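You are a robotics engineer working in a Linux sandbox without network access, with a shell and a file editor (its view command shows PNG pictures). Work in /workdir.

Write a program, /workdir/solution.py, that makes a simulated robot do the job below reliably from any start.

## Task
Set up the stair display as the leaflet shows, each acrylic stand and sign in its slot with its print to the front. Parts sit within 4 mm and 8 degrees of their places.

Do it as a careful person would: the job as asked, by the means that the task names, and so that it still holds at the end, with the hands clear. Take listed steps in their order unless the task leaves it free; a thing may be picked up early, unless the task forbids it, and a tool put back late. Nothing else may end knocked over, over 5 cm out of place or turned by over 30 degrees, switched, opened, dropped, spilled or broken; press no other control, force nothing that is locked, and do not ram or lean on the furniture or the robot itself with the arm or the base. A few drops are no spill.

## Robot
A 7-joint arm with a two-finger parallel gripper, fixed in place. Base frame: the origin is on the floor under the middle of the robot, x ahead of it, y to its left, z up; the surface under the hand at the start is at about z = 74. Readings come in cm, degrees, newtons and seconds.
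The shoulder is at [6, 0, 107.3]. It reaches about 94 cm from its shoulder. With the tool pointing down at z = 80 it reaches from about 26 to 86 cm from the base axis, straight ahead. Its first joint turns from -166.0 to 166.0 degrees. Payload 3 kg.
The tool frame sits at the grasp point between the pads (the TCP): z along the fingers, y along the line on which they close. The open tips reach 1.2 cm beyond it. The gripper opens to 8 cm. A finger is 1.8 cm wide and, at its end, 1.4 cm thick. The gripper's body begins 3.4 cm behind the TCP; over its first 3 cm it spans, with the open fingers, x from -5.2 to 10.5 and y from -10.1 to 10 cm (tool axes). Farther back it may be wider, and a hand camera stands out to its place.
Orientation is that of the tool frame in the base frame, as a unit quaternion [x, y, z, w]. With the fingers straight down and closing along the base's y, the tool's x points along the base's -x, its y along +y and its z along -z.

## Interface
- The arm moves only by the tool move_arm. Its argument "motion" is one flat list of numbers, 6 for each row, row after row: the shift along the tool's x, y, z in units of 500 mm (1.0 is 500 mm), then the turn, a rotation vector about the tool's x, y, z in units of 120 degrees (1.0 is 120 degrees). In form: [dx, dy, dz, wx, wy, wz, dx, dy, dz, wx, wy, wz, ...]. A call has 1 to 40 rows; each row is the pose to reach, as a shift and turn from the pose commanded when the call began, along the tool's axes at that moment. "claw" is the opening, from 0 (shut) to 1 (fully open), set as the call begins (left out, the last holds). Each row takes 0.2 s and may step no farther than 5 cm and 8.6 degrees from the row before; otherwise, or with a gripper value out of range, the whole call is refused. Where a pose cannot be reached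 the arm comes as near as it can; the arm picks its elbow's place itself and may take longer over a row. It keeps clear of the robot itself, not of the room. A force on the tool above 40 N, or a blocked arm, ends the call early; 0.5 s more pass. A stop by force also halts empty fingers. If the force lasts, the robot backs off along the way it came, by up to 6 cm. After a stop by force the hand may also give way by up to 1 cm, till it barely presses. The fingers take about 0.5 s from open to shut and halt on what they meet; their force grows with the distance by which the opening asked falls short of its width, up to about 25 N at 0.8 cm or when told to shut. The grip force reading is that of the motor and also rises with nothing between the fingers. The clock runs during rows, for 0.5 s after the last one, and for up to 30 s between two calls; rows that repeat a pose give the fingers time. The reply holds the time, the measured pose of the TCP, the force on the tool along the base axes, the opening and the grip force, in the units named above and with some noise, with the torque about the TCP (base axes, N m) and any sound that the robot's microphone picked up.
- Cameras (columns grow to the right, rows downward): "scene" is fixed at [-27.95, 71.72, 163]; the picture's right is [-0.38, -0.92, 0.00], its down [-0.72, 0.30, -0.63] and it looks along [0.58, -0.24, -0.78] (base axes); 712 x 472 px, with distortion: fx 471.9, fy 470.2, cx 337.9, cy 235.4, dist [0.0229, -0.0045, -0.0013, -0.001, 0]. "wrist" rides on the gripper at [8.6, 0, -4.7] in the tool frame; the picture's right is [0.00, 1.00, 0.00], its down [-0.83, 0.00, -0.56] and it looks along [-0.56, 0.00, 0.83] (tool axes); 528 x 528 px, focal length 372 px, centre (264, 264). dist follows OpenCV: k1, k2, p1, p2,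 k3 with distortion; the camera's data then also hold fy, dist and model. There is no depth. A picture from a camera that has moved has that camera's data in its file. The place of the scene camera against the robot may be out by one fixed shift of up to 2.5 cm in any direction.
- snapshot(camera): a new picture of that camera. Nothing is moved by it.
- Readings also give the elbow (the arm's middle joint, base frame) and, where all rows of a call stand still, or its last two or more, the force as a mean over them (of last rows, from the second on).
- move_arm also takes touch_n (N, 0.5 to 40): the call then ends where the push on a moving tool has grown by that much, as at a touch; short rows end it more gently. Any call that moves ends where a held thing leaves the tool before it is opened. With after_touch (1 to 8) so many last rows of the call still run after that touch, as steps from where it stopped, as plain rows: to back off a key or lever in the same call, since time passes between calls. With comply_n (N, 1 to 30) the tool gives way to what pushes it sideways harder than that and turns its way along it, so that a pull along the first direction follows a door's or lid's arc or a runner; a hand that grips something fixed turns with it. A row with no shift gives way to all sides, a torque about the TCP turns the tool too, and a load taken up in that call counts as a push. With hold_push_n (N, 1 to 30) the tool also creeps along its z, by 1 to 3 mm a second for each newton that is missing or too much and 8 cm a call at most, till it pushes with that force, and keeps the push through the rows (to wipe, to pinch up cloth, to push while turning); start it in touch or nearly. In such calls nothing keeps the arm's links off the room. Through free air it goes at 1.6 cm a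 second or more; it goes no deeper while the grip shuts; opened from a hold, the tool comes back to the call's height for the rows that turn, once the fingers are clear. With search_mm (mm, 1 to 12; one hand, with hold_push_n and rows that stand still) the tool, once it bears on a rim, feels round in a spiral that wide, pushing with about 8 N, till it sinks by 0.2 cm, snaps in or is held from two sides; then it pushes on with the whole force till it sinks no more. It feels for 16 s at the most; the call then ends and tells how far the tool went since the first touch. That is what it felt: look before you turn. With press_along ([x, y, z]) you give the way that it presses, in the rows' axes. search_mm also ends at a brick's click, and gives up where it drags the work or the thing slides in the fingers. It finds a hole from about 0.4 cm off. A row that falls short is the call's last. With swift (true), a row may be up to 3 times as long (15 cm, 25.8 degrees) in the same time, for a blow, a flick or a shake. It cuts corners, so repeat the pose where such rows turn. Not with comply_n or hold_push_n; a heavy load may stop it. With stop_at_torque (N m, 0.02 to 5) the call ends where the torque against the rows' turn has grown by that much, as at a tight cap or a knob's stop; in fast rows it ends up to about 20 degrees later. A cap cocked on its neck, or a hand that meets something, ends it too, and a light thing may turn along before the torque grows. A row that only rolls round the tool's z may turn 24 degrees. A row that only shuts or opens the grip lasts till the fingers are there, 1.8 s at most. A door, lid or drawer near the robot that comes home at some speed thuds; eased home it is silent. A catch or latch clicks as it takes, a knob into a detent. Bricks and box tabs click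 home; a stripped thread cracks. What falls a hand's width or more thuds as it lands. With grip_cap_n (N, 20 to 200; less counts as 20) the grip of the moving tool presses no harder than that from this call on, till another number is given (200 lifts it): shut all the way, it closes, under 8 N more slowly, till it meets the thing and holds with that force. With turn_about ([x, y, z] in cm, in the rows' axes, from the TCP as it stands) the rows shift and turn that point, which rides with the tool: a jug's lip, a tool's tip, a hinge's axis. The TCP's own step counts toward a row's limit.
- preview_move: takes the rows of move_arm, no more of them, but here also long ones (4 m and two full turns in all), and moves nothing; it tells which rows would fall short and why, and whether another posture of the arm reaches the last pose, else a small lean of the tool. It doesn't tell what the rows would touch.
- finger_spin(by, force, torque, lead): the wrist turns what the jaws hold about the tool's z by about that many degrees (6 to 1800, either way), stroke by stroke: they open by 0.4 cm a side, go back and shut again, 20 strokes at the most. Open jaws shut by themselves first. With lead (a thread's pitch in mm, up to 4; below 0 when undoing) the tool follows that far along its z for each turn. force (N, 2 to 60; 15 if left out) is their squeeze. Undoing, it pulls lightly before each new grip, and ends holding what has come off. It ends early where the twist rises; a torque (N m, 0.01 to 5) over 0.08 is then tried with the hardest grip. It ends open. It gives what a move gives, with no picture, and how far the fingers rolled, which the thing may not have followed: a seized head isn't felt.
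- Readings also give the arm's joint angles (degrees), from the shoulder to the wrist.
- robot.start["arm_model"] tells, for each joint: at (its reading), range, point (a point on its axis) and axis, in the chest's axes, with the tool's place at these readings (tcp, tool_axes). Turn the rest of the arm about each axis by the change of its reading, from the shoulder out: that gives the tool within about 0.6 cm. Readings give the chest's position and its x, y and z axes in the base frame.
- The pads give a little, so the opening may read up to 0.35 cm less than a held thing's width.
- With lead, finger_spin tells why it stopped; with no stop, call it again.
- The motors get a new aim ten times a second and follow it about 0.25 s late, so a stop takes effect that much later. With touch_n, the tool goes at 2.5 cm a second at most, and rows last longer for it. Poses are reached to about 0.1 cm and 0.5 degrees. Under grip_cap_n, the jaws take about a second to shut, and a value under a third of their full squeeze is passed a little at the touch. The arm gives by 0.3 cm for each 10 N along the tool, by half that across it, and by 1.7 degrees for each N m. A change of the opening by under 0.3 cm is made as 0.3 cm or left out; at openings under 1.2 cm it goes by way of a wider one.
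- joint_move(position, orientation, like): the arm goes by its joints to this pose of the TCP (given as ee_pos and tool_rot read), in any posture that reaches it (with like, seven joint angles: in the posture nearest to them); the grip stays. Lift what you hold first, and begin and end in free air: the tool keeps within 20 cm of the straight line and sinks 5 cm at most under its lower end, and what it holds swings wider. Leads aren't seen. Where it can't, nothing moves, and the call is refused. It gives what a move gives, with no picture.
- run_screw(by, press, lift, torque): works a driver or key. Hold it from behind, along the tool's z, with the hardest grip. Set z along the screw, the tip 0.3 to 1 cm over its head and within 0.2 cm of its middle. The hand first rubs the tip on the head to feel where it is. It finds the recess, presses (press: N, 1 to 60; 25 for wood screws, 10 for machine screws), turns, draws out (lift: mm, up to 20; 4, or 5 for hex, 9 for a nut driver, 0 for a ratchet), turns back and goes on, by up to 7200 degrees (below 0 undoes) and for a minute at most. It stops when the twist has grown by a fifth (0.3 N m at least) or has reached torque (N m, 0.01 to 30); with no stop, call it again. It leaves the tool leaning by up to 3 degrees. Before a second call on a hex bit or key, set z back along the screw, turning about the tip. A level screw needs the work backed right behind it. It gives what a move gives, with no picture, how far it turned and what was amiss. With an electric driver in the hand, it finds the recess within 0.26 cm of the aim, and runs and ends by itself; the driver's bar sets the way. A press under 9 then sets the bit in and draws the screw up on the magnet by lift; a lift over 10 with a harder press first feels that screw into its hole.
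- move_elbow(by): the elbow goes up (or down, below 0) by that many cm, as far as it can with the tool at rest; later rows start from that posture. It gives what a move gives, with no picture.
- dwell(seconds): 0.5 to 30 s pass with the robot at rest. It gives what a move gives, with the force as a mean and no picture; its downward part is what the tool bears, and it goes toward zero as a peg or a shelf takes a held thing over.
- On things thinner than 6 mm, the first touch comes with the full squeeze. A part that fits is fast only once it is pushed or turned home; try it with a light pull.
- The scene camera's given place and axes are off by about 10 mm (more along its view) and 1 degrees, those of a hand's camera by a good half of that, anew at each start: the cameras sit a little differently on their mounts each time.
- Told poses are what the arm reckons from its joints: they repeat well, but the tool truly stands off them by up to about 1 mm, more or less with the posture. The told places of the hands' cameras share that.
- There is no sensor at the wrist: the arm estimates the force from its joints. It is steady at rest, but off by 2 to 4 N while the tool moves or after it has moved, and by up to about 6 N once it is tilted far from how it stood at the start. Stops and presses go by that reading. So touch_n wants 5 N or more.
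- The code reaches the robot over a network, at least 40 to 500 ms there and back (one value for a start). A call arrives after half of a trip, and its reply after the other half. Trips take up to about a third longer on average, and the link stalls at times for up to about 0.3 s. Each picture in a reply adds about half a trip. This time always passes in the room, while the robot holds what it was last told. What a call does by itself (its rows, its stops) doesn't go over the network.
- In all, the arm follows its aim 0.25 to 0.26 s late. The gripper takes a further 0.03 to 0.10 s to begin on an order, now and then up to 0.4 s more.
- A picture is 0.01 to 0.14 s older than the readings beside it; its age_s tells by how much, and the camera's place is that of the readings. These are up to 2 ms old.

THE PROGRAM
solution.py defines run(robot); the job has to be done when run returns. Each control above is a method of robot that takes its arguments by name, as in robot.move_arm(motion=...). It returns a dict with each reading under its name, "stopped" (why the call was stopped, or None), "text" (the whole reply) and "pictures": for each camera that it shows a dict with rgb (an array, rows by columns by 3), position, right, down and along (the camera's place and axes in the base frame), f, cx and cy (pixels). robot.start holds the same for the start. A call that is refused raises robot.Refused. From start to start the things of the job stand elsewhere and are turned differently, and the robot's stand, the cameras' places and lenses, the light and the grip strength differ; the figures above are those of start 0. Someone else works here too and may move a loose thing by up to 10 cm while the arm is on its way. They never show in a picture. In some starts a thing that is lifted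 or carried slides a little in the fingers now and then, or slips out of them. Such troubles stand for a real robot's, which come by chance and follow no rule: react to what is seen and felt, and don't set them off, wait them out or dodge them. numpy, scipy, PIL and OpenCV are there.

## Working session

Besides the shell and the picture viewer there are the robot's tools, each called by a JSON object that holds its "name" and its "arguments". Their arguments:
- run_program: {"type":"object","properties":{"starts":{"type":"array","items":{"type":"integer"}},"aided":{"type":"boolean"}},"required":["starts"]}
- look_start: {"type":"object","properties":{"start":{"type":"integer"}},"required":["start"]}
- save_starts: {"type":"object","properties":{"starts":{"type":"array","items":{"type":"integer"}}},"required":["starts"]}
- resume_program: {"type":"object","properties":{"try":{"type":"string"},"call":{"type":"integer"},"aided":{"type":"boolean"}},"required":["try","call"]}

Start 0 reads:
clock: 0.0
ee_pos: [47.06, 13.07, 100.64]
tool_rot: [0.0, 1.0, 0.001, 0.0]
contact_force: [0.0, 0.0, 0.0]
wrist_torque: [0.0, 0.0, 0.0]
finger_gap: 8.0
grip_force: 0.0
joint angles: [17.3, -15.2, 0.3, 145.6, 0.2, 49.6, 17.5]
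elbow: [5.71, 0.0, 139.99]
chest position: [0.01, -0.02, 107.3]
chest axes: [[1.0, 0.0, 0.0], [0.0, 1.0, 0.0], [0.0, 0.0, 1.0]]
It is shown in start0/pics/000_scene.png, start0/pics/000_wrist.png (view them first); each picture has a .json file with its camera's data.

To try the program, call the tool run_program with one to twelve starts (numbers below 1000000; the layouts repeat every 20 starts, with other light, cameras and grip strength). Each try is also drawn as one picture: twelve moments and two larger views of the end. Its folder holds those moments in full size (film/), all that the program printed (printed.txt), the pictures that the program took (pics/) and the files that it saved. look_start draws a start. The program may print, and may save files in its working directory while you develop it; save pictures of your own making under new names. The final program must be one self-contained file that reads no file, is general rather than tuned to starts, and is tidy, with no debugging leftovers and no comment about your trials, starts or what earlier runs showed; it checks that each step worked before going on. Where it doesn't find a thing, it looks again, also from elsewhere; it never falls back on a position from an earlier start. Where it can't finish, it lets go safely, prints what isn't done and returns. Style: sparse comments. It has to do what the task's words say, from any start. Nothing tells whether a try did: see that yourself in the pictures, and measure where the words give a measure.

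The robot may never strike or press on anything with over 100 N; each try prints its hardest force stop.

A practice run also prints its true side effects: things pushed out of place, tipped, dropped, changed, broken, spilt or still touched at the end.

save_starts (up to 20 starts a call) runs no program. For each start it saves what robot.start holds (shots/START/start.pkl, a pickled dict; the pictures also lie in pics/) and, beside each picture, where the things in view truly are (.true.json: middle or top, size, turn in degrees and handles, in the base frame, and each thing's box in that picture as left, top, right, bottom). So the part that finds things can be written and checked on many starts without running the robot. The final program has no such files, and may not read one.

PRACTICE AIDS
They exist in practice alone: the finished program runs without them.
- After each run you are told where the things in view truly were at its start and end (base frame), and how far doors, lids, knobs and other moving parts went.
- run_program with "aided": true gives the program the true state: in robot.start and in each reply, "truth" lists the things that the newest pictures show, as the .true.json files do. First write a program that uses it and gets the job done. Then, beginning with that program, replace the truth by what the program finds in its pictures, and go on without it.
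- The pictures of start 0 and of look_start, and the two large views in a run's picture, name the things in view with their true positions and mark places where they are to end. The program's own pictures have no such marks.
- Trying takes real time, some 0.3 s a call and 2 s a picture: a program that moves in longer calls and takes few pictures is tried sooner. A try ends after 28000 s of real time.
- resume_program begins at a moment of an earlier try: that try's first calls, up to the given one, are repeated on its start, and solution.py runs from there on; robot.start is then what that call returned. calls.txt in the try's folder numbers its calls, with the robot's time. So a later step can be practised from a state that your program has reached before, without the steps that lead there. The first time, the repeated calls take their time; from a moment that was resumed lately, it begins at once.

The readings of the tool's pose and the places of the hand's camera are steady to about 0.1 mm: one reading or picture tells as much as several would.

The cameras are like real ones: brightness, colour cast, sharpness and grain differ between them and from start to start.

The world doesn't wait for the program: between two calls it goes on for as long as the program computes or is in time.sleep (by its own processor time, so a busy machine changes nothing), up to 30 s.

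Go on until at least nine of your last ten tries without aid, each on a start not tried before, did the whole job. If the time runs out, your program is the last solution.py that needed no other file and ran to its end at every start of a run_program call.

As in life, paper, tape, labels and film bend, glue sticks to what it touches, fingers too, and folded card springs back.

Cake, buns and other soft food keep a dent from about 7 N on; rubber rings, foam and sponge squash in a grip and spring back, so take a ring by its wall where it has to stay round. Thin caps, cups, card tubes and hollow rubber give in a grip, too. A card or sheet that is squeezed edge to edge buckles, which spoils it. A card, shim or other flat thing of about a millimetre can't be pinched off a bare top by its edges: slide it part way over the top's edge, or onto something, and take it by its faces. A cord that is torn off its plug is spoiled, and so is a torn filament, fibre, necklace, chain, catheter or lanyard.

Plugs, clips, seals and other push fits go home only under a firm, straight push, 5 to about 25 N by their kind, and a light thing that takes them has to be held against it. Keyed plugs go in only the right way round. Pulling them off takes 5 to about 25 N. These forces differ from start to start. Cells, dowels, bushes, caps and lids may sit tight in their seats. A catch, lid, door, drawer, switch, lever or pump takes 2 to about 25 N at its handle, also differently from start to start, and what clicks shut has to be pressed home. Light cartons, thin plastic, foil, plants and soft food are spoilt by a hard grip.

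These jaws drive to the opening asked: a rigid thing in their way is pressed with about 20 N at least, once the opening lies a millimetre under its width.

```bash
cd /workdir; ls -laR . | head -50; cat start0/pics/*.json
```

```text
.:
total 16
drwxr-xr-x  4 agent agent 4096 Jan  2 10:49 .
drwxr-xr-x 22 root  root  4096 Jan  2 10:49 ..
drwxr-xr-x  2 agent agent 4096 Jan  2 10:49 pics
drwxr-xr-x  3 agent agent 4096 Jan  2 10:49 start0

./pics:
total 8
drwxr-xr-x 2 agent agent 4096 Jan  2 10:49 .
drwxr-xr-x 4 agent agent 4096 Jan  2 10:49 ..

./start0:
total 12
drwxr-xr-x 3 agent agent 4096 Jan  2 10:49 .
drwxr-xr-x 4 agent agent 4096 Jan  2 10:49 ..
drwxr-xr-x 2 agent agent 4096 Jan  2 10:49 pics

./start0/pics:
total 864
drwxr-xr-x 2 agent agent   4096 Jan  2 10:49 .
drwxr-xr-x 3 agent agent   4096 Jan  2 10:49 ..
-rw-r--r-- 1 agent agent    275 Jan  1  1970 000_scene.json
-rw-r--r-- 1 agent agent 471967 Jan  1  1970 000_scene.png
-rw-r--r-- 1 agent agent    194 Jan  1  1970 000_wrist.json
-rw-r--r-- 1 agent agent 393107 Jan  1  1970 000_wrist.png
{"position": [-27.95, 71.72, 163.0], "right": [-0.3803, -0.9248, 0.0], "down": [-0.7183, 0.2954, -0.6299], "along": [0.5826, -0.2396, -0.7766], "f": 471.9, "cx": 337.9, "cy": 235.4, "fy": 470.2, "dist": [0.0229, -0.0045, -0.0013, -0.001, 0], "model": "radial", "age_s": 0.04}{"position": [38.56, 13.02, 105.41], "right": [0.0022, 1.0, 0.0014], "down": [0.8265, -0.0026, 0.5628], "along": [0.5628, -0.0002, -0.8265], "f": 372.2, "cx": 264.0, "cy": 264.0, "age_s": 0.026}
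```

View /workdir/start0/pics/000_scene.png

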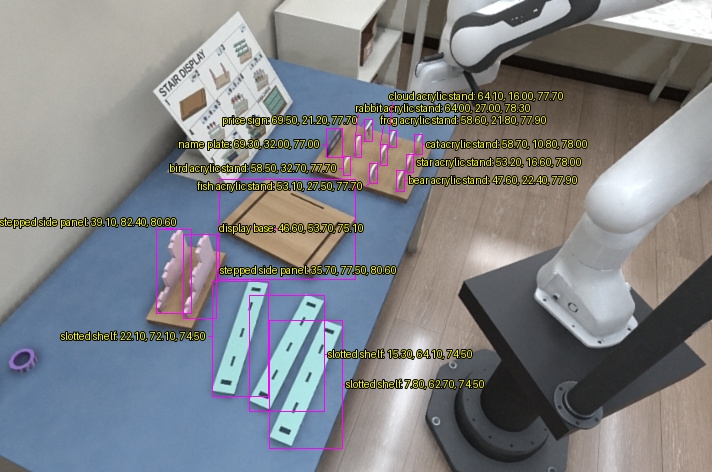

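View /workdir/start0/pics/000_wrist.png

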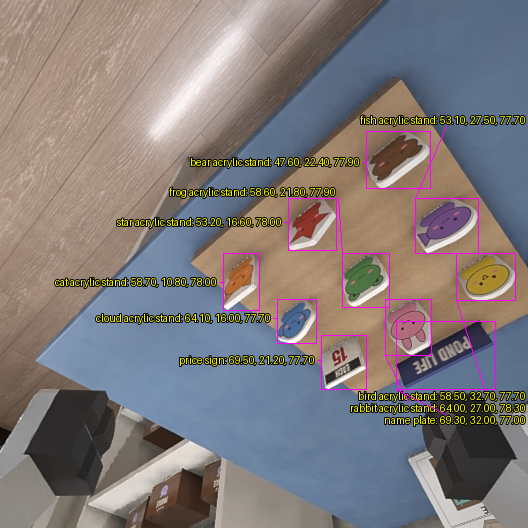

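{"name": "save_starts", "arguments": {"starts": [0,1,2,3,4,5,6,7,8,9,10,11,12,13,14,15,16,17,18,19]}}

```text
shots/0: start.pkl, pics/000_scene.true.json, pics/000_wrist.true.json
shots/1: start.pkl, pics/000_scene.true.json, pics/000_wrist.true.json
shots/2: start.pkl, pics/000_scene.true.json, pics/000_wrist.true.json
shots/3: start.pkl, pics/000_scene.true.json, pics/000_wrist.true.json
shots/4: start.pkl, pics/000_scene.true.json, pics/000_wrist.true.json
shots/5: start.pkl, pics/000_scene.true.json, pics/000_wrist.true.json
shots/6: start.pkl, pics/000_scene.true.json, pics/000_wrist.true.json
shots/7: start.pkl, pics/000_scene.true.json, pics/000_wrist.true.json
shots/8: start.pkl, pics/000_scene.true.json, pics/000_wrist.true.json
shots/9: start.pkl, pics/000_scene.true.json, pics/000_wrist.true.json
shots/10: start.pkl, pics/000_scene.true.json, pics/000_wrist.true.json
shots/11: start.pkl, pics/000_scene.true.json, pics/000_wrist.true.json
shots/12: start.pkl, pics/000_scene.true.json, pics/000_wrist.true.json
shots/13: start.pkl, pics/000_scene.true.json, pics/000_wrist.true.json
shots/14: start.pkl, pics/000_scene.true.json, pics/000_wrist.true.json
shots/15: start.pkl, pics/000_scene.true.json, pics/000_wrist.true.json
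shots/16: start.pkl, pics/000_scene.true.json, pics/000_wrist.true.json
shots/17: start.pkl, pics/000_scene.true.json, pics/000_wrist.true.json
shots/18: start.pkl, pics/000_scene.true.json, pics/000_wrist.true.json
shots/19: start.pkl, pics/000_scene.true.json, pics/000_wrist.true.json
```

```bash
cd /workdir; nproc; free -g; python3 -c "import cv2, scipy, numpy, sys; print(cv2.__version__, scipy.__version__, numpy.__version__, sys.version)"; pip list 2>/dev/null | head -50
```

```text
2
               total        used        free      shared  buff/cache   available
Mem:               3           0           3           0           0           3
Swap:              0           0           0
4.12.0 1.16.1 2.3.5 3.13.15 (main, Aug  5 2026, 12:25:43) [GCC 15.3.0]
```

```bash
cd /workdir; ls -R shots/0; python3 -c "
import json
for c in ['scene','wrist']:
    d=json.load(open(f'shots/0/pics/000_{c}.true.json'))
    print(type(d))
    if isinstance(d,dict):
        for k,v in d.items():
            if isinstance(v,list):
                print(k)
                for x in v: print('  ',x)
            else: print(k,v)
    else:
        for x in d: print(x)
import pickle
s=pickle.load(open('shots/0/start.pkl','rb'))
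for k,v in s.items():
    if k!='pictures': print(k,v)
for k,v in s['pictures'].items():
    print(k,{a:b for a,b in v.items() if a!='rgb'})
"
```

```text
shots/0:
pics
start.pkl

shots/0/pics:
000_scene.json
000_scene.png
000_scene.true.json
000_wrist.json
000_wrist.png
000_wrist.true.json
<class 'dict'>
time_s 0.0
things
   {'name': 'display base', 'centre': [46.6, 53.7, 75.1], 'size': [27.0, 20.0, 2.2], 'yaw': 36.0, 'tilt': 0, 'foot_top_z': [74.0, 76.2], 'box': [219, 179, 355, 279]}
   {'name': 'stepped side panel', 'centre': [35.7, 77.5, 80.6], 'size': [15.6, 0.8, 11.2], 'yaw': -34.0, 'tilt': 0, 'foot_top_z': [75.0, 86.2], 'box': [183, 234, 216, 318]}
   {'name': 'stepped side panel', 'centre': [39.1, 82.4, 80.6], 'size': [15.6, 0.8, 11.2], 'yaw': -34.0, 'tilt': 0, 'foot_top_z': [75.0, 86.2], 'box': [156, 229, 191, 313]}
   {'name': 'slotted shelf', 'centre': [7.8, 62.7, 74.5], 'size': [25.6, 4.4, 1.0], 'yaw': -44.0, 'tilt': 0, 'foot_top_z': [74.0, 75.0], 'box': [269, 320, 342, 448]}
   {'name': 'slotted shelf', 'centre': [15.3, 64.1, 74.5], 'size': [25.6, 4.4, 1.0], 'yaw': -45.0, 'tilt': 0, 'foot_top_z': [74.0, 75.0], 'box': [249, 295, 324, 411]}
   {'name': 'slotted shelf', 'centre': [22.1, 72.1, 74.5], 'size': [25.6, 4.4, 1.0], 'yaw': -32.0, 'tilt': 0, 'foot_top_z': [74.0, 75.0], 'box': [212, 281, 268, 396]}
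   {'name': 'frog acrylic stand', 'centre': [58.6, 21.8, 77.9], 'size': [4.1, 0.5, 5.7], 'yaw': -46.0, 'tilt': 0, 'foot_top_z': [75.0, 80.7], 'box': [380, 144, 387, 165]}
   {'name': 'price sign', 'centre': [69.5, 21.2, 77.7], 'size': [4.8, 0.5, 5.4], 'yaw': -46.0, 'tilt': 0, 'foot_top_z': [75.0, 80.4], 'box': [364, 119, 372, 141]}
   {'name': 'bird acrylic stand', 'centre': [58.5, 32.7, 77.7], 'size': [4.1, 0.5, 5.4], 'yaw': -46.0, 'tilt': 0, 'foot_top_z': [75.0, 80.4], 'box': [343, 156, 350, 175]}
   {'name': 'cat acrylic stand', 'centre': [58.7, 10.8, 78.0], 'size': [4.1, 0.5, 6.0], 'yaw': -46.0, 'tilt': 0, 'foot_top_z': [75.0, 81.0], 'box': [414, 134, 422, 154]}
   {'name': 'rabbit acrylic stand', 'centre': [64.0, 27.0, 78.3], 'size': [4.1, 0.5, 6.5], 'yaw': -46.0, 'tilt': 0, 'foot_top_z': [75.0, 81.6], 'box': [355, 135, 361, 157]}
   {'name': 'bear acrylic stand', 'centre': [47.6, 22.4, 77.9], 'size': [4.1, 0.5, 5.7], 'yaw': -46.0, 'tilt': 0, 'foot_top_z': [75.0, 80.7], 'box': [396, 170, 404, 191]}
   {'name': 'cloud acrylic stand', 'centre': [64.1, 16.0, 77.7], 'size': [4.7, 0.5, 5.4], 'yaw': -46.0, 'tilt': 0, 'foot_top_z': [75.0, 80.4], 'box': [389, 130, 396, 147]}
   {'name': 'star acrylic stand', 'centre': [53.2, 16.6, 78.0], 'size': [4.6, 0.5, 6.0], 'yaw': -46.0, 'tilt': 0, 'foot_top_z': [75.0, 81.0], 'box': [406, 154, 413, 172]}
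   {'name': 'fish acrylic stand', 'centre': [53.1, 27.5, 77.7], 'size': [4.7, 0.5, 5.4], 'yaw': -46.0, 'tilt': 0, 'foot_top_z': [75.0, 80.4], 'box': [369, 163, 377, 183]}
   {'name': 'name plate', 'centre': [69.3, 32.0, 77.0], 'size': [10.0, 0.5, 4.0], 'yaw': -46.0, 'tilt': 0, 'foot_top_z': [75.0, 79.0], 'box': [326, 128, 342, 157]}
<class 'dict'>
time_s 0.0
things
   {'name': 'display base', 'centre': [46.6, 53.7, 75.1], 'size': [27.0, 20.0, 2.2], 'yaw': 36.0, 'tilt': 0, 'foot_top_z': [74.0, 76.2]}
   {'name': 'stepped side panel', 'centre': [35.7, 77.5, 80.6], 'size': [15.6, 0.8, 11.2], 'yaw': -34.0, 'tilt': 0, 'foot_top_z': [75.0, 86.2]}
   {'name': 'stepped side panel', 'centre': [39.1, 82.4, 80.6], 'size': [15.6, 0.8, 11.2], 'yaw': -34.0, 'tilt': 0, 'foot_top_z': [75.0, 86.2]}
   {'name': 'slotted shelf', 'centre': [7.8, 62.7, 74.5], 'size': [25.6, 4.4, 1.0], 'yaw': -44.0, 'tilt': 0, 'foot_top_z': [74.0, 75.0]}
   {'name': 'slotted shelf', 'centre': [15.3, 64.1, 74.5], 'size': [25.6, 4.4, 1.0], 'yaw': -45.0, 'tilt': 0, 'foot_top_z': [74.0, 75.0]}
   {'name': 'slotted shelf', 'centre': [22.1, 72.1, 74.5], 'size': [25.6, 4.4, 1.0], 'yaw': -32.0, 'tilt': 0, 'foot_top_z': [74.0, 75.0]}
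   {'name': 'frog acrylic stand', 'centre': [58.6, 21.8, 77.9], 'size': [4.1, 0.5, 5.7], 'yaw': -46.0, 'tilt': 0, 'foot_top_z': [75.0, 80.7], 'box': [342, 253, 389, 307]}
   {'name': 'price sign', 'centre': [69.5, 21.2, 77.7], 'size': [4.8, 0.5, 5.4], 'yaw': -46.0, 'tilt': 0, 'foot_top_z': [75.0, 80.4], 'box': [321, 335, 366, 389]}
   {'name': 'bird acrylic stand', 'centre': [58.5, 32.7, 77.7], 'size': [4.1, 0.5, 5.4], 'yaw': -46.0, 'tilt': 0, 'foot_top_z': [75.0, 80.4], 'box': [456, 253, 515, 300]}
   {'name': 'cat acrylic stand', 'centre': [58.7, 10.8, 78.0], 'size': [4.1, 0.5, 6.0], 'yaw': -46.0, 'tilt': 0, 'foot_top_z': [75.0, 81.0], 'box': [223, 253, 259, 310]}
   {'name': 'rabbit acrylic stand', 'centre': [64.0, 27.0, 78.3], 'size': [4.1, 0.5, 6.5], 'yaw': -46.0, 'tilt': 0, 'foot_top_z': [75.0, 81.6], 'box': [385, 299, 431, 355]}
   {'name': 'bear acrylic stand', 'centre': [47.6, 22.4, 77.9], 'size': [4.1, 0.5, 5.7], 'yaw': -46.0, 'tilt': 0, 'foot_top_z': [75.0, 80.7], 'box': [366, 131, 430, 188]}
   {'name': 'cloud acrylic stand', 'centre': [64.1, 16.0, 77.7], 'size': [4.7, 0.5, 5.4], 'yaw': -46.0, 'tilt': 0, 'foot_top_z': [75.0, 80.4], 'box': [277, 299, 316, 343]}
   {'name': 'star acrylic stand', 'centre': [53.2, 16.6, 78.0], 'size': [4.6, 0.5, 6.0], 'yaw': -46.0, 'tilt': 0, 'foot_top_z': [75.0, 81.0], 'box': [288, 198, 336, 250]}
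   {'name': 'fish acrylic stand', 'centre': [53.1, 27.5, 77.7], 'size': [4.7, 0.5, 5.4], 'yaw': -46.0, 'tilt': 0, 'foot_top_z': [75.0, 80.4], 'box': [415, 198, 478, 253]}
   {'name': 'name plate', 'centre': [69.3, 32.0, 77.0], 'size': [10.0, 0.5, 4.0], 'yaw': -46.0, 'tilt': 0, 'foot_top_z': [75.0, 79.0], 'box': [396, 321, 495, 389]}
stopped None
text clock: 0.0
ee_pos: [47.06, 13.07, 100.64]
tool_rot: [0.0, 1.0, 0.001, 0.0]
contact_force: [0.0, 0.0, 0.0]
wrist_torque: [0.0, 0.0, 0.0]
finger_gap: 8.0
grip_force: 0.0
joint angles: [17.3, -15.2, 0.3, 145.6, 0.2, 49.6, 17.5]
elbow: [5.71, 0.0, 139.99]
chest position: [0.01, -0.02, 107.3]
chest axes: [[1.0, 0.0, 0.0], [0.0, 1.0, 0.0], [0.0, 0.0, 1.0]]
clock 0.0
ee_pos [47.06, 13.07, 100.64]
tool_rot [0.0, 1.0, 0.001, 0.0]
contact_force [0.0, 0.0, 0.0]
wrist_torque [0.0, 0.0, 0.0]
finger_gap 8.0
grip_force 0.0
joint angles [17.3, -15.2, 0.3, 145.6, 0.2, 49.6, 17.5]
elbow [5.71, 0.0, 139.99]
chest position [0.01, -0.02, 107.3]
chest axes [[1.0, 0.0, 0.0], [0.0, 1.0, 0.0], [0.0, 0.0, 1.0]]
arm_model {'at': [17.33, -15.17, 0.31, 145.58, 0.18, 49.57, 17.55], 'range': [[-164.0, 164.0], [-99.0, 99.0], [-164.0, 164.0], [6.0, 174.0], [-164.0, 164.0], [-33.0, 179.0], [-209.0, 119.0]], 'point': [[6.0, 0.0, 0.0], [6.0, 0.0, 0.0], [-1.9, -2.46, 30.5], [5.69, -0.05, 32.66], [38.66, 10.4, 14.05], [38.66, 10.4, 14.05], [47.05, 13.06, 3.35]], 'axis': [[0.0, 0.0, 1.0], [-0.2979, 0.9546, 0.0], [-0.2499, -0.078, 0.9651], [-0.3029, 0.953, -0.0014], [0.726, 0.2297, -0.6482], [-0.3009, 0.9537, 0.001], [0.0, 0.0011, -1.0]], 'slides': [False, False, False, False, False, False, False], 'tcp': [47.05, 13.07, -6.65], 'tool_axes': [[-1.0, 0.0006, 0.0], [0.0006, 1.0, 0.0011], [0.0, 0.0011, -1.0]]}
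scene {'position': array([-27.95,  71.72, 163.  ]), 'right': array([-0.3803, -0.9248,  0.    ]), 'down': array([-0.7183,  0.2954, -0.6299]), 'along': array([ 0.5826, -0.2396, -0.7766]), 'f': 471.9, 'cx': 337.9, 'cy': 235.4, 'fy': 470.2, 'dist': array([ 0.0229, -0.0045, -0.0013, -0.001 ,  0.    ]), 'model': 'radial', 'age_s': 0.04}
wrist {'position': array([ 38.56,  13.02, 105.41]), 'right': array([0.0022, 1.    , 0.0014]), 'down': array([ 0.8265, -0.0026,  0.5628]), 'along': array([ 5.628e-01, -2.000e-04, -8.265e-01]), 'f': 372.2, 'cx': 264.0, 'cy': 264.0, 'age_s': 0.026}
```

```bash
cd /workdir; mkdir -p v; python3 -c "
from PIL import Image
import pickle
for b in range(5):
    W=Image.new('RGB',(712*2,472*2))
    for i in range(4):
        s=pickle.load(open(f'shots/{b*4+i}/start.pkl','rb'))
        W.paste(Image.fromarray(s['pictures']['scene']['rgb']),(712*(i%2),472*(i//2)))
    W.save(f'v/sc{b}.png')
"
```

```text
(no output)
```

View /workdir/v/sc0.png

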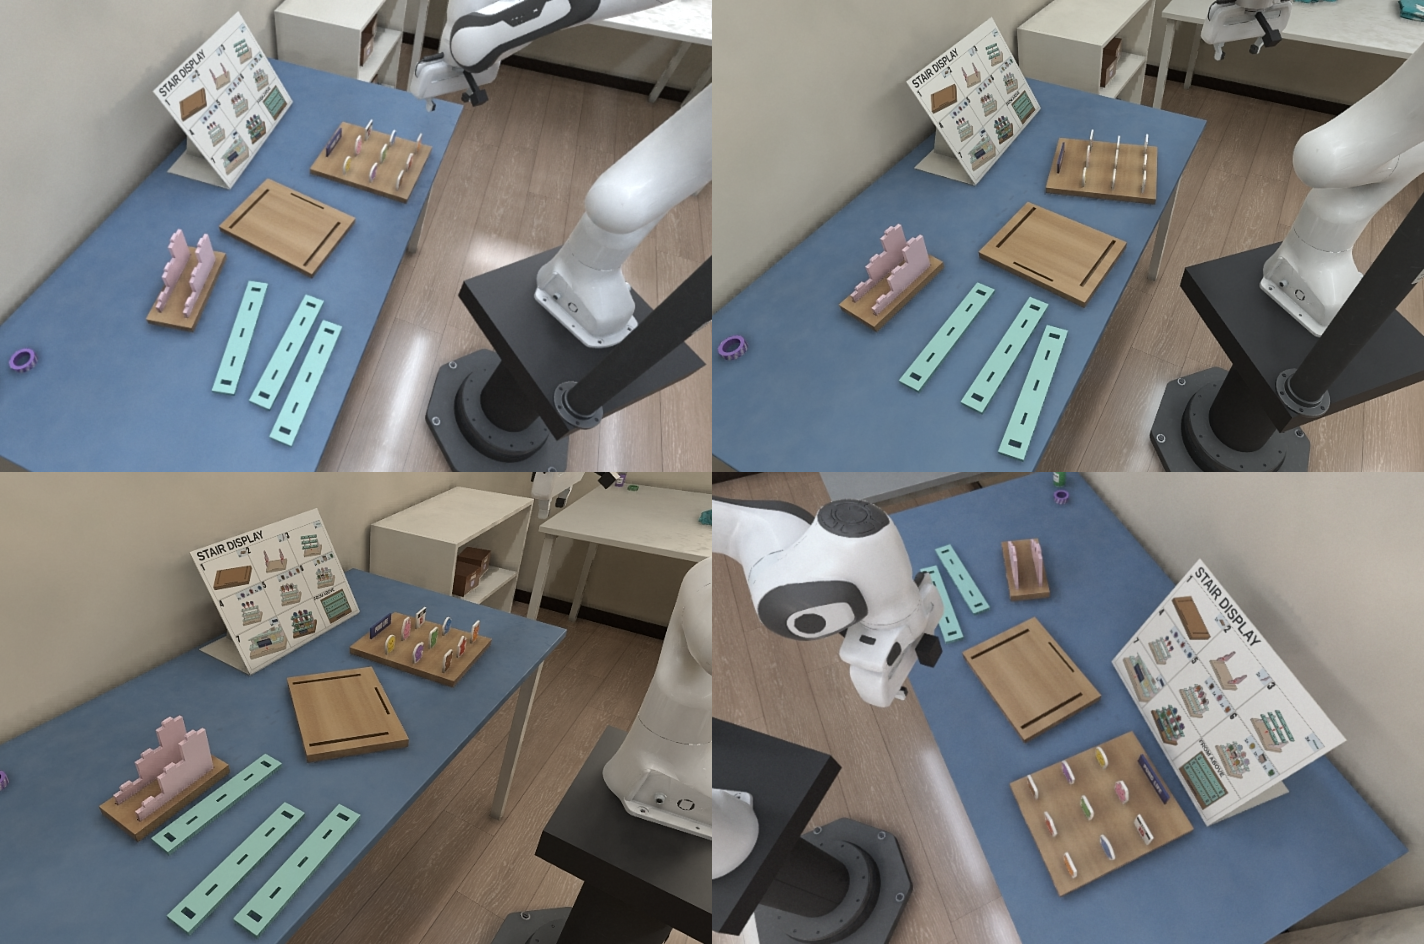

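View /workdir/v/sc1.png

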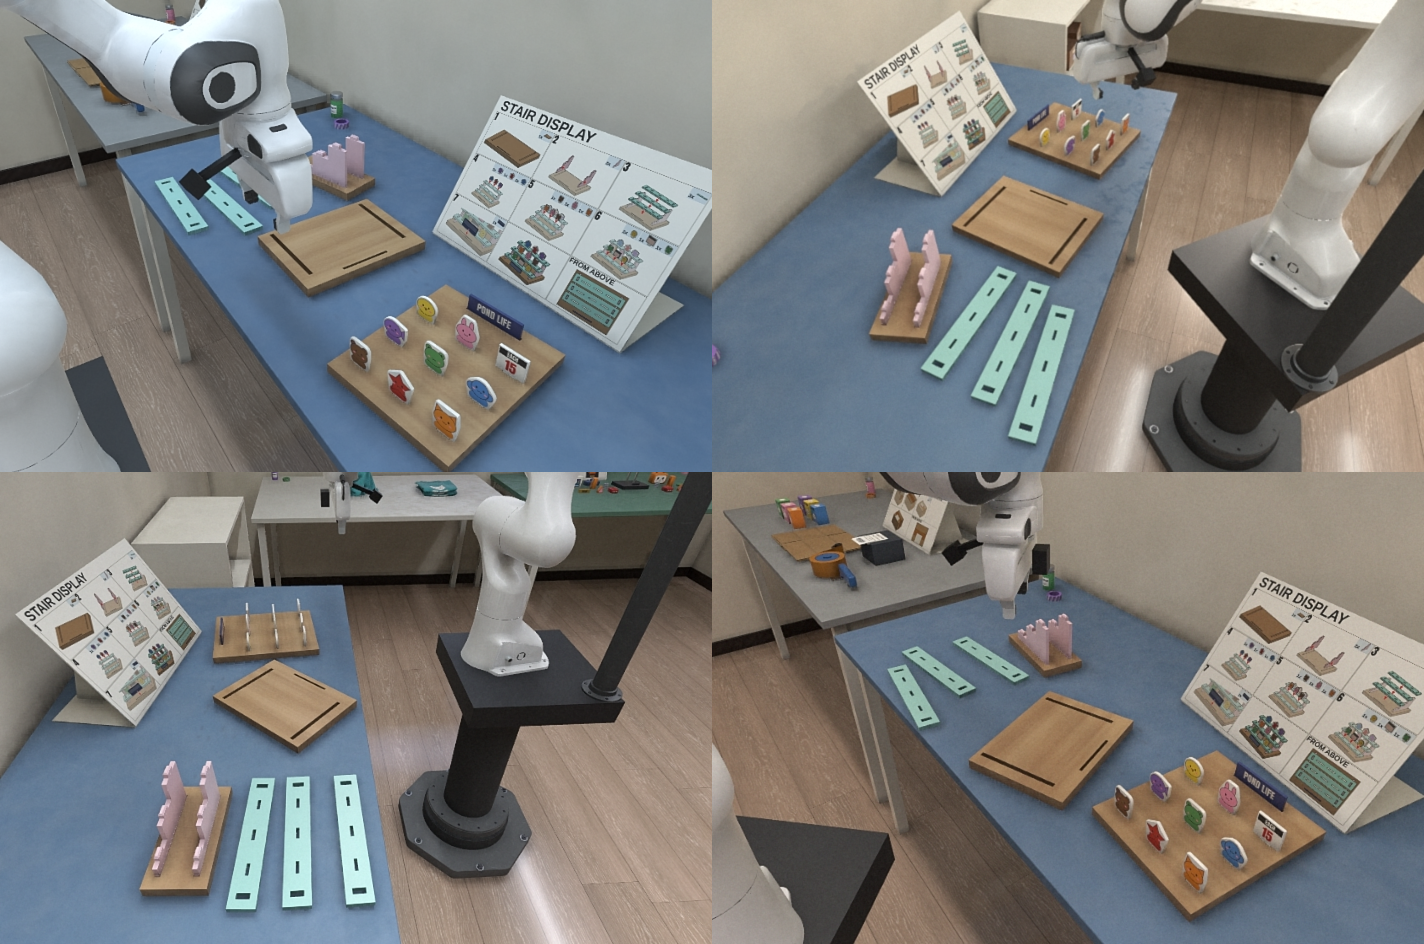

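View /workdir/v/sc2.png

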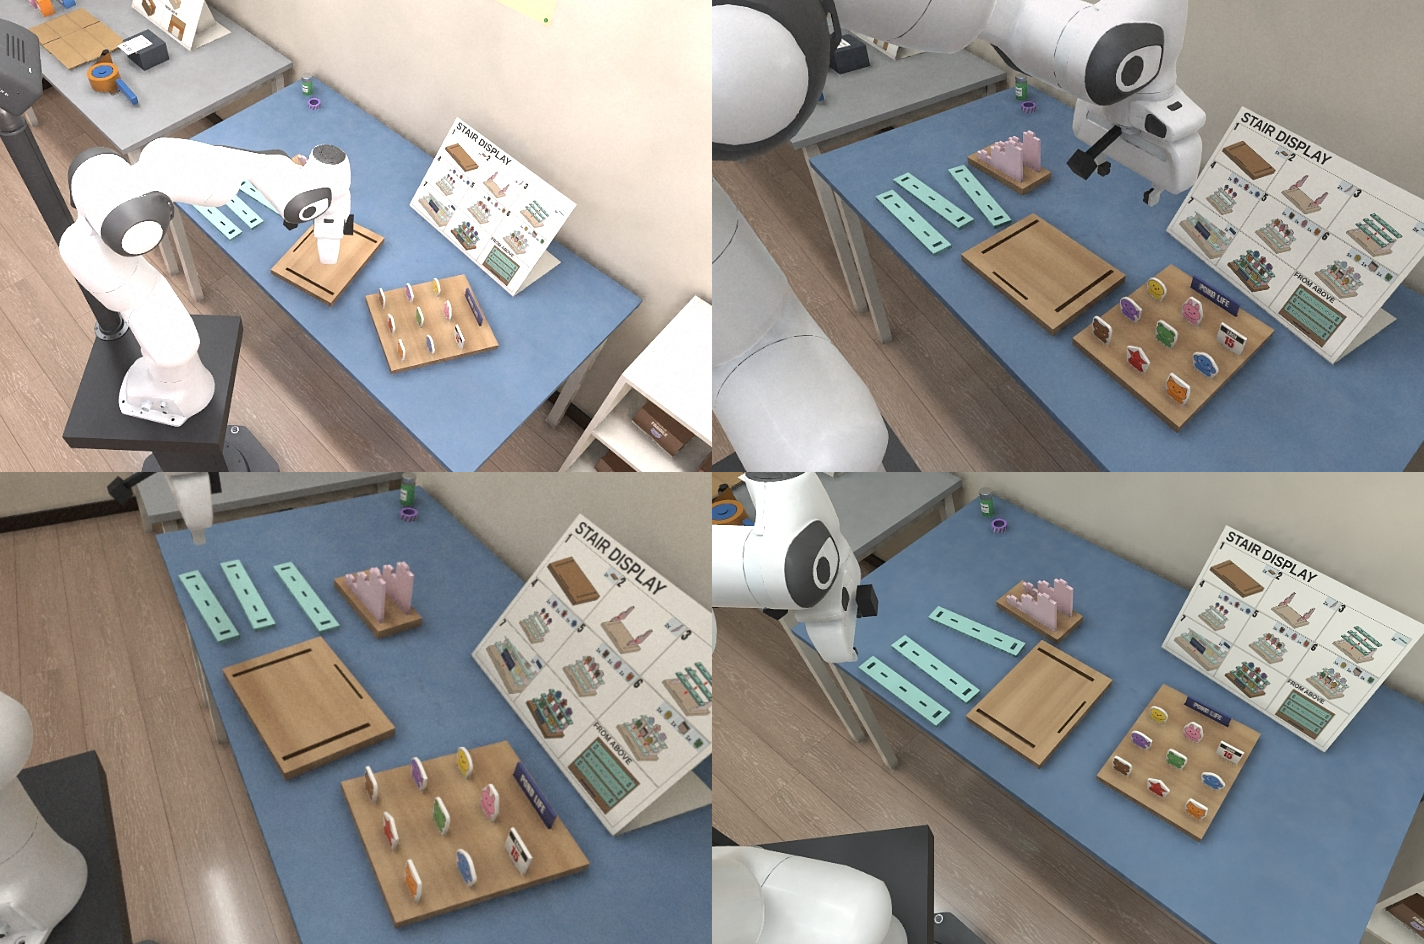

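View /workdir/v/sc3.png

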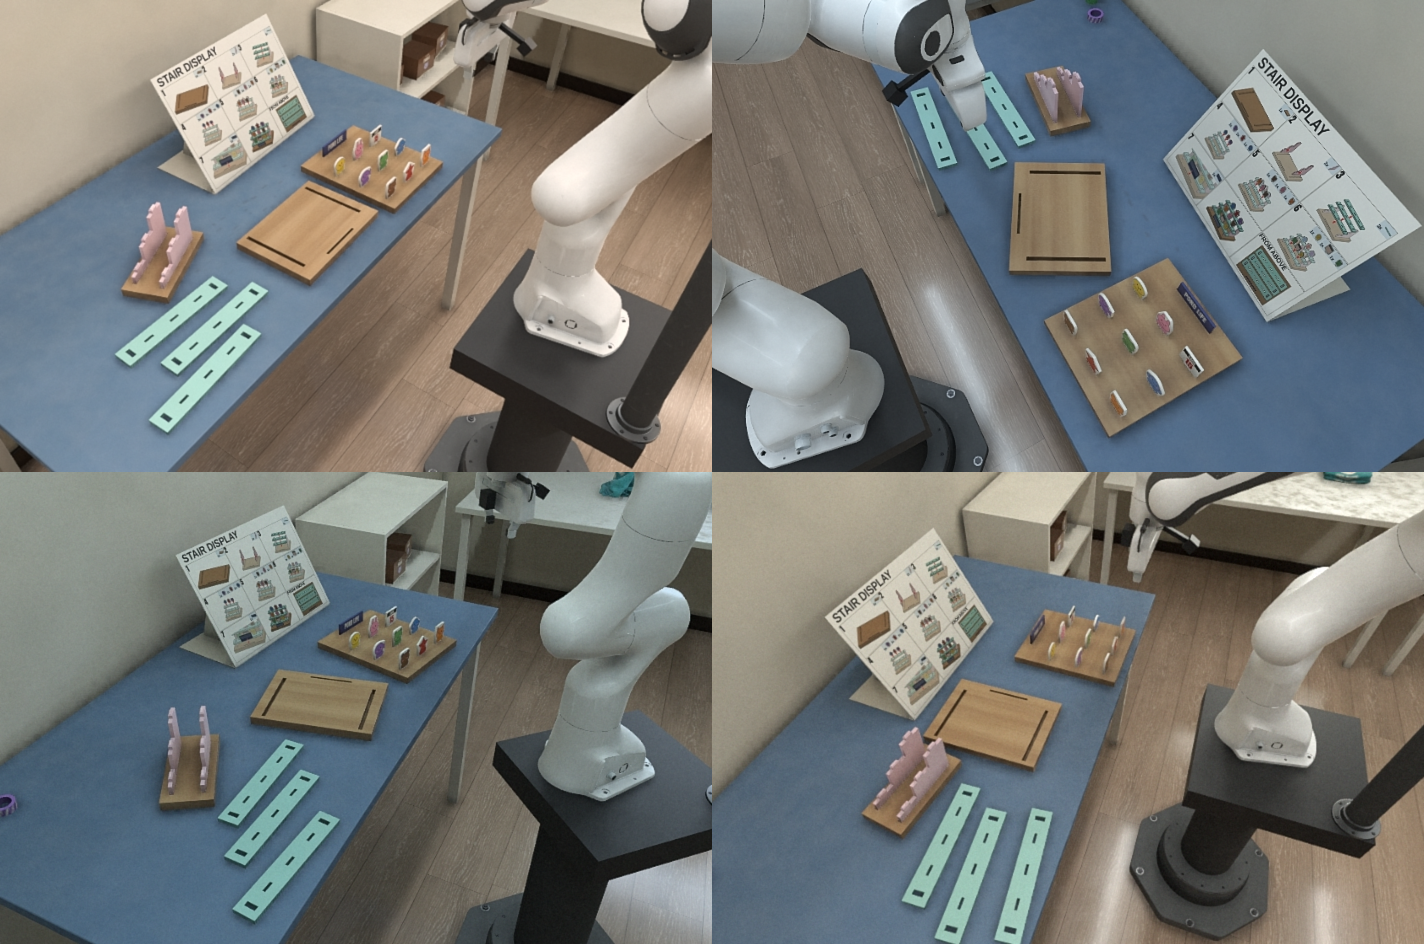

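View /workdir/v/sc4.png

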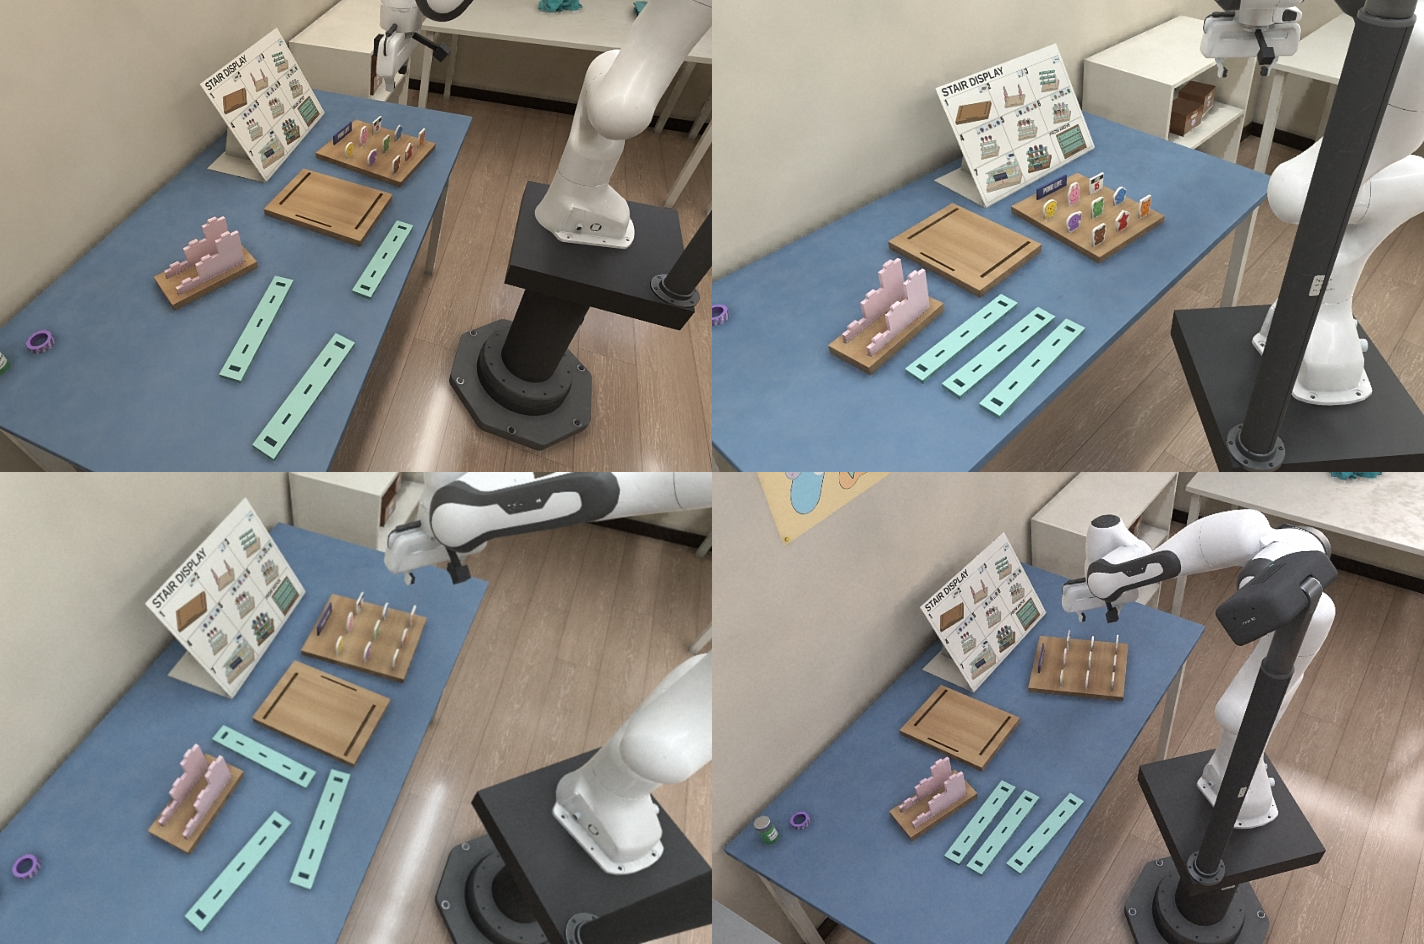

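```bash
cd /workdir; python3 -c "
import json,pickle
for i in range(20):
    d=json.load(open(f'shots/{i}/pics/000_scene.true.json'))
    s=pickle.load(open(f'shots/{i}/start.pkl','rb'))
    print(i,s['ee_pos'],s['tool_rot'],s['chest position'],s['pictures']['scene']['position'],s['pictures']['wrist']['f'], len(d['things']))
    o=[]
    for t in d['things']:
        if 'acrylic' in t['name'] and 'frog' not in t['name']: continue
        o.append('%s(%.0f,%.0f,%.0f)'%(t['name'].split()[-1][:3],t['centre'][0],t['centre'][1],t['yaw']))
    print('   ',' '.join(o))
"
```

```text
0 [47.06, 13.07, 100.64] [0.0, 1.0, 0.001, 0.0] [0.01, -0.02, 107.3] [-27.95  71.72 163.  ] 372.2 16
    bas(47,54,36) pan(36,78,-34) pan(39,82,-34) she(8,63,-44) she(15,64,-45) she(22,72,-32) sta(59,22,-46) sig(70,21,-46) pla(69,32,-46)
1 [49.61, -4.24, 105.23] [0.001, 1.0, 0.0, 0.001] [-0.01, 0.02, 107.29] [-41.46  72.69 154.21] 372.2 16
    bas(30,48,-140) pan(28,81,-51) pan(33,85,-51) she(-0,61,-36) she(8,64,-45) she(16,74,-46) sta(53,22,-28) sig(63,25,-28) pla(60,35,-28)
2 [42.73, -31.14, 108.85] [-0.002, 1.0, -0.001, 0.0] [-0.02, 0.01, 107.31] [  6.68  85.26 141.99] 372.2 16
    bas(61,17,-39) pan(68,54,-89) pan(74,54,-89) she(42,51,-86) she(50,56,-86) she(62,50,-90) sta(59,-16,-86) sig(68,-24,-86) pla(74,-15,-86)
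3 [36.85, 31.55, 101.34] [-0.001, 1.0, 0.0, 0.0] [-0.02, -0.01, 107.3] [ 70.86  -4.69 164.54] 372.2 16
    bas(49,53,142) pan(33,83,-63) pan(39,86,-63) she(20,67,-51) she(21,76,-43) sta(69,26,-47) sig(80,25,-47) pla(80,36,-47) blo(72,28,-47)
4 [41.36, 10.69, 98.43] [0.002, 1.0, 0.0, 0.002] [0.0, -0.01, 107.3] [ 12.71 -50.59 137.65] 372.2 16
    bas(64,26,0) pan(74,50,-76) pan(80,52,-76) she(43,60,-93) she(51,53,-88) she(60,60,-84) sta(56,-11,-81) sig(65,-17,-81) pla(71,-8,-81)
5 [43.43, 21.6, 98.37] [0.0, 1.0, 0.0, 0.0] [-0.02, -0.02, 107.3] [-34.61  73.81 145.86] 372.2 16
    bas(36,46,35) pan(25,71,-30) pan(28,76,-30) she(2,58,-40) she(10,60,-45) she(17,65,-51) sta(59,20,-58) sig(70,17,-58) pla(72,28,-58)
6 [44.39, -25.56, 101.96] [0.0, 1.0, 0.0, 0.0] [-0.0, 0.01, 107.31] [ 53.18  99.81 139.59] 372.2 16
    bas(60,18,-43) pan(72,54,-93) pan(78,53,-93) she(48,54,-89) she(57,54,-90) she(64,54,-94) sta(64,-14,-84) sig(72,-21,-84) pla(78,-12,-84)
7 [33.29, 45.02, 105.45] [0.0, 1.0, 0.0, 0.0] [-0.0, 0.01, 107.3] [ 49.87 -33.75 139.42] 372.2 16
    bas(39,47,66) pan(29,81,-54) pan(34,84,-54) she(6,60,-54) she(8,70,140) she(19,77,-40) sta(64,28,-50) sig(75,27,-50) pla(75,38,-50)
8 [40.14, 27.24, 99.28] [-0.002, 1.0, -0.001, -0.001] [0.01, -0.0, 107.3] [ 48.61 -72.12 217.11] 372.2 16
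    bas(38,42,-121) pan(32,75,-41) she(2,58,-44) she(8,62,-46) she(18,63,-37) sta(63,21,-72) sig(72,15,-72) pla(77,25,-72) blo(66,22,-72)
9 [55.69, 2.59, 107.06] [-0.001, 1.0, 0.001, 0.001] [0.01, 0.0, 107.29] [  5.24 -38.58 149.54] 372.2 16
    bas(56,22,-87) pan(70,54,-84) pan(76,55,-84) she(44,52,-91) she(52,56,-86) she(61,51,-100) sta(60,-7,-88) sig(67,-15,-88) pla(74,-7,-88)
10 [40.45, 38.72, 101.06] [0.0, 1.0, 0.0, 0.0] [0.02, -0.02, 107.3] [ 31.21 -50.52 147.63] 372.2 16
    bas(51,19,96) pan(72,40,-86) pan(78,41,-86) she(42,53,-84) she(51,54,-89) she(62,49,-87) sta(60,-13,-95) sig(67,-21,-95) pla(75,-14,-95)
11 [10.34, 42.82, 106.86] [-0.001, 1.0, 0.0, 0.0] [-0.0, -0.01, 107.31] [ 34.04 -18.29 170.16] 372.2 16
    bas(41,47,46) pan(42,72,-47) pan(46,76,-47) she(11,54,-46) she(18,60,-48) she(28,70,-36) sta(66,28,-42) sig(77,28,-42) pla(76,38,-42)
12 [39.15, -22.99, 107.71] [0.0, 1.0, 0.001, 0.0] [0.02, -0.02, 107.31] [ -9.71  98.84 174.96] 372.2 16
    bas(59,12,-88) pan(74,38,-67) pan(80,40,-67) she(49,54,93) she(56,44,-90) she(64,48,-91) sta(58,-16,-90) sig(65,-24,-90) pla(72,-16,-90)
13 [43.48, 28.32, 99.95] [0.0, 1.0, 0.0, 0.0] [-0.0, -0.01, 107.28] [ 26.16 -35.38 162.6 ] 372.2 16
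    bas(57,13,-119) pan(70,44,-100) pan(76,43,-100) she(43,50,-97) she(51,44,-90) she(60,47,-92) sta(54,-17,-90) sig(61,-26,-90) pla(68,-18,-90)
14 [0.73, -47.6, 107.48] [0.0, 1.0, 0.0, 0.0] [0.0, -0.01, 107.31] [ 83.13  82.59 160.84] 372.2 16
    bas(47,-37,-32) pan(76,-23,-103) pan(82,-24,-103) she(66,5,40) she(66,-7,-137) she(66,-17,-134) sta(22,-55,-147) sig(19,-66,-147) pla(30,-67,-147)
15 [38.21, -13.62, 103.77] [0.001, 1.0, 0.0, 0.001] [-0.01, -0.01, 107.31] [ 25.39  83.22 158.63] 372.2 16
    bas(62,19,1) pan(68,42,-98) pan(74,41,-98) she(42,50,97) she(51,53,-85) she(59,50,-87) sta(50,-15,-91) sig(57,-23,-91) pla(64,-15,-91)
16 [50.42, 4.99, 106.15] [0.001, 1.0, 0.0, 0.0] [0.0, 0.0, 107.3] [ 21.39 105.62 151.45] 372.2 16
    bas(62,18,175) pan(76,51,-120) pan(81,48,-120) she(45,67,-99) she(43,30,85) she(61,57,-85) sta(57,-10,-100) sig(62,-20,-100) pla(71,-13,-100)
17 [53.29, 1.0, 108.39] [0.0, 1.0, 0.0, 0.0] [0.02, -0.01, 107.29] [-78.34  55.94 161.01] 372.2 16
    bas(40,63,-133) pan(13,74,-38) pan(17,79,-38) she(4,50,139) she(8,56,-45) she(12,62,-43) sta(48,32,-51) sig(59,31,-51) pla(60,42,-51)
18 [51.29, 20.98, 106.39] [-0.001, 1.0, 0.0, 0.0] [-0.01, -0.01, 107.31] [-14.95  64.16 168.34] 372.2 16
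    bas(47,47,43) pan(32,77,-47) pan(36,81,-47) she(20,56,-38) she(41,63,41) she(18,74,-56) sta(65,26,-40) sig(76,26,-40) pla(74,37,-40)
19 [47.2, 24.61, 102.67] [0.0, 1.0, 0.0, 0.0] [-0.01, 0.0, 107.3] [-80.59  72.53 215.64] 372.2 16
    bas(42,66,-134) pan(15,75,-65) pan(20,78,-65) she(3,51,-53) she(6,61,133) she(10,66,-45) sta(54,24,-23) sig(65,28,-23) pla(60,37,-23)
```

{"name": "look_start", "arguments": {"start": 4}}

```text
clock: 0.0
ee_pos: [41.36, 10.69, 98.43]
tool_rot: [0.002, 1.0, 0.0, 0.002]
contact_force: [0.0, 0.0, 0.0]
wrist_torque: [0.0, 0.0, 0.0]
finger_gap: 8.0
grip_force: 0.1
joint angles: [15.9, -24.3, 1.0, 157.7, 0.5, 46.4, 16.6]
elbow: [0.7, -1.41, 139.49]
chest position: [0.0, -0.01, 107.3]
chest axes: [[1.0, 0.0, 0.0], [0.0, 1.0, 0.0], [0.0, 0.0, 1.0]]
pictures: runs/002_start4/pics/000_scene.png, runs/002_start4/pics/000_wrist.png
```

```bash
cd /workdir; python3 -c "
from PIL import Image
import pickle,json
s=pickle.load(open(f'shots/4/start.pkl','rb'))
im=Image.fromarray(s['pictures']['scene']['rgb']).crop((420,80,712,360)).resize((292*4,280*4),Image.LANCZOS); im.save('v/a.png')
for i in (3,8):
    d=json.load(open(f'shots/{i}/pics/000_scene.true.json'))
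    for t in d['things']:
        if 'blo' in t['name']: print(t)
names=set()
for i in range(20):
  for c in ('scene','wrist'):
    d=json.load(open(f'shots/{i}/pics/000_{c}.true.json'))
    for t in d['things']:
        names.add((t['name'],tuple(t['size']),tuple(t['foot_top_z']),tuple(t.keys())))
for n in sorted(names): print(n)
"
```

```text
{'name': 'large slotted block', 'centre': [71.5, 28.0, 75.0], 'size': [23.0, 28.0, 2.0], 'yaw': -47.0, 'tilt': 0, 'foot_top_z': [74.0, 76.0], 'box': [298, 259, 482, 426]}
{'name': 'large slotted block', 'centre': [65.5, 21.5, 75.0], 'size': [23.0, 28.0, 2.0], 'yaw': -72.0, 'tilt': 0, 'foot_top_z': [74.0, 76.0], 'box': [365, 274, 498, 374]}
('bear acrylic stand', (4.1, 0.5, 5.7), (75.0, 80.7), ('name', 'centre', 'size', 'yaw', 'tilt', 'foot_top_z'))
('bear acrylic stand', (4.1, 0.5, 5.7), (75.0, 80.7), ('name', 'centre', 'size', 'yaw', 'tilt', 'foot_top_z', 'box'))
('bird acrylic stand', (4.1, 0.5, 5.4), (75.0, 80.4), ('name', 'centre', 'size', 'yaw', 'tilt', 'foot_top_z'))
('bird acrylic stand', (4.1, 0.5, 5.4), (75.0, 80.4), ('name', 'centre', 'size', 'yaw', 'tilt', 'foot_top_z', 'box'))
('cat acrylic stand', (4.1, 0.5, 6.0), (75.0, 81.0), ('name', 'centre', 'size', 'yaw', 'tilt', 'foot_top_z'))
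('cat acrylic stand', (4.1, 0.5, 6.0), (75.0, 81.0), ('name', 'centre', 'size', 'yaw', 'tilt', 'foot_top_z', 'box'))
('cloud acrylic stand', (4.7, 0.5, 5.4), (75.0, 80.4), ('name', 'centre', 'size', 'yaw', 'tilt', 'foot_top_z'))
('cloud acrylic stand', (4.7, 0.5, 5.4), (75.0, 80.4), ('name', 'centre', 'size', 'yaw', 'tilt', 'foot_top_z', 'box'))
('display base', (27.0, 20.0, 2.2), (74.0, 76.2), ('name', 'centre', 'size', 'yaw', 'tilt', 'foot_top_z'))
('display base', (27.0, 20.0, 2.2), (74.0, 76.2), ('name', 'centre', 'size', 'yaw', 'tilt', 'foot_top_z', 'box'))
('fish acrylic stand', (4.7, 0.5, 5.4), (75.0, 80.4), ('name', 'centre', 'size', 'yaw', 'tilt', 'foot_top_z'))
('fish acrylic stand', (4.7, 0.5, 5.4), (75.0, 80.4), ('name', 'centre', 'size', 'yaw', 'tilt', 'foot_top_z', 'box'))
('frog acrylic stand', (4.1, 0.5, 5.7), (75.0, 80.7), ('name', 'centre', 'size', 'yaw', 'tilt', 'foot_top_z'))
('frog acrylic stand', (4.1, 0.5, 5.7), (75.0, 80.7), ('name', 'centre', 'size', 'yaw', 'tilt', 'foot_top_z', 'box'))
('large slotted block', (23.0, 28.0, 2.0), (74.0, 76.0), ('name', 'centre', 'size', 'yaw', 'tilt', 'foot_top_z', 'box'))
('name plate', (10.0, 0.5, 4.0), (75.0, 79.0), ('name', 'centre', 'size', 'yaw', 'tilt', 'foot_top_z'))
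('name plate', (10.0, 0.5, 4.0), (75.0, 79.0), ('name', 'centre', 'size', 'yaw', 'tilt', 'foot_top_z', 'box'))
('price sign', (4.8, 0.5, 5.4), (75.0, 80.4), ('name', 'centre', 'size', 'yaw', 'tilt', 'foot_top_z'))
('price sign', (4.8, 0.5, 5.4), (75.0, 80.4), ('name', 'centre', 'size', 'yaw', 'tilt', 'foot_top_z', 'box'))
('rabbit acrylic stand', (4.1, 0.5, 6.5), (75.0, 81.6), ('name', 'centre', 'size', 'yaw', 'tilt', 'foot_top_z'))
('rabbit acrylic stand', (4.1, 0.5, 6.5), (75.0, 81.6), ('name', 'centre', 'size', 'yaw', 'tilt', 'foot_top_z', 'box'))
('slotted shelf', (25.6, 4.4, 1.0), (74.0, 75.0), ('name', 'centre', 'size', 'yaw', 'tilt', 'foot_top_z'))
('slotted shelf', (25.6, 4.4, 1.0), (74.0, 75.0), ('name', 'centre', 'size', 'yaw', 'tilt', 'foot_top_z', 'box'))
('star acrylic stand', (4.6, 0.5, 6.0), (75.0, 81.0), ('name', 'centre', 'size', 'yaw', 'tilt', 'foot_top_z'))
('star acrylic stand', (4.6, 0.5, 6.0), (75.0, 81.0), ('name', 'centre', 'size', 'yaw', 'tilt', 'foot_top_z', 'box'))
('stepped side panel', (15.6, 0.8, 11.2), (75.0, 86.2), ('name', 'centre', 'size', 'yaw', 'tilt', 'foot_top_z'))
('stepped side panel', (15.6, 0.8, 11.2), (75.0, 86.2), ('name', 'centre', 'size', 'yaw', 'tilt', 'foot_top_z', 'box'))
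```

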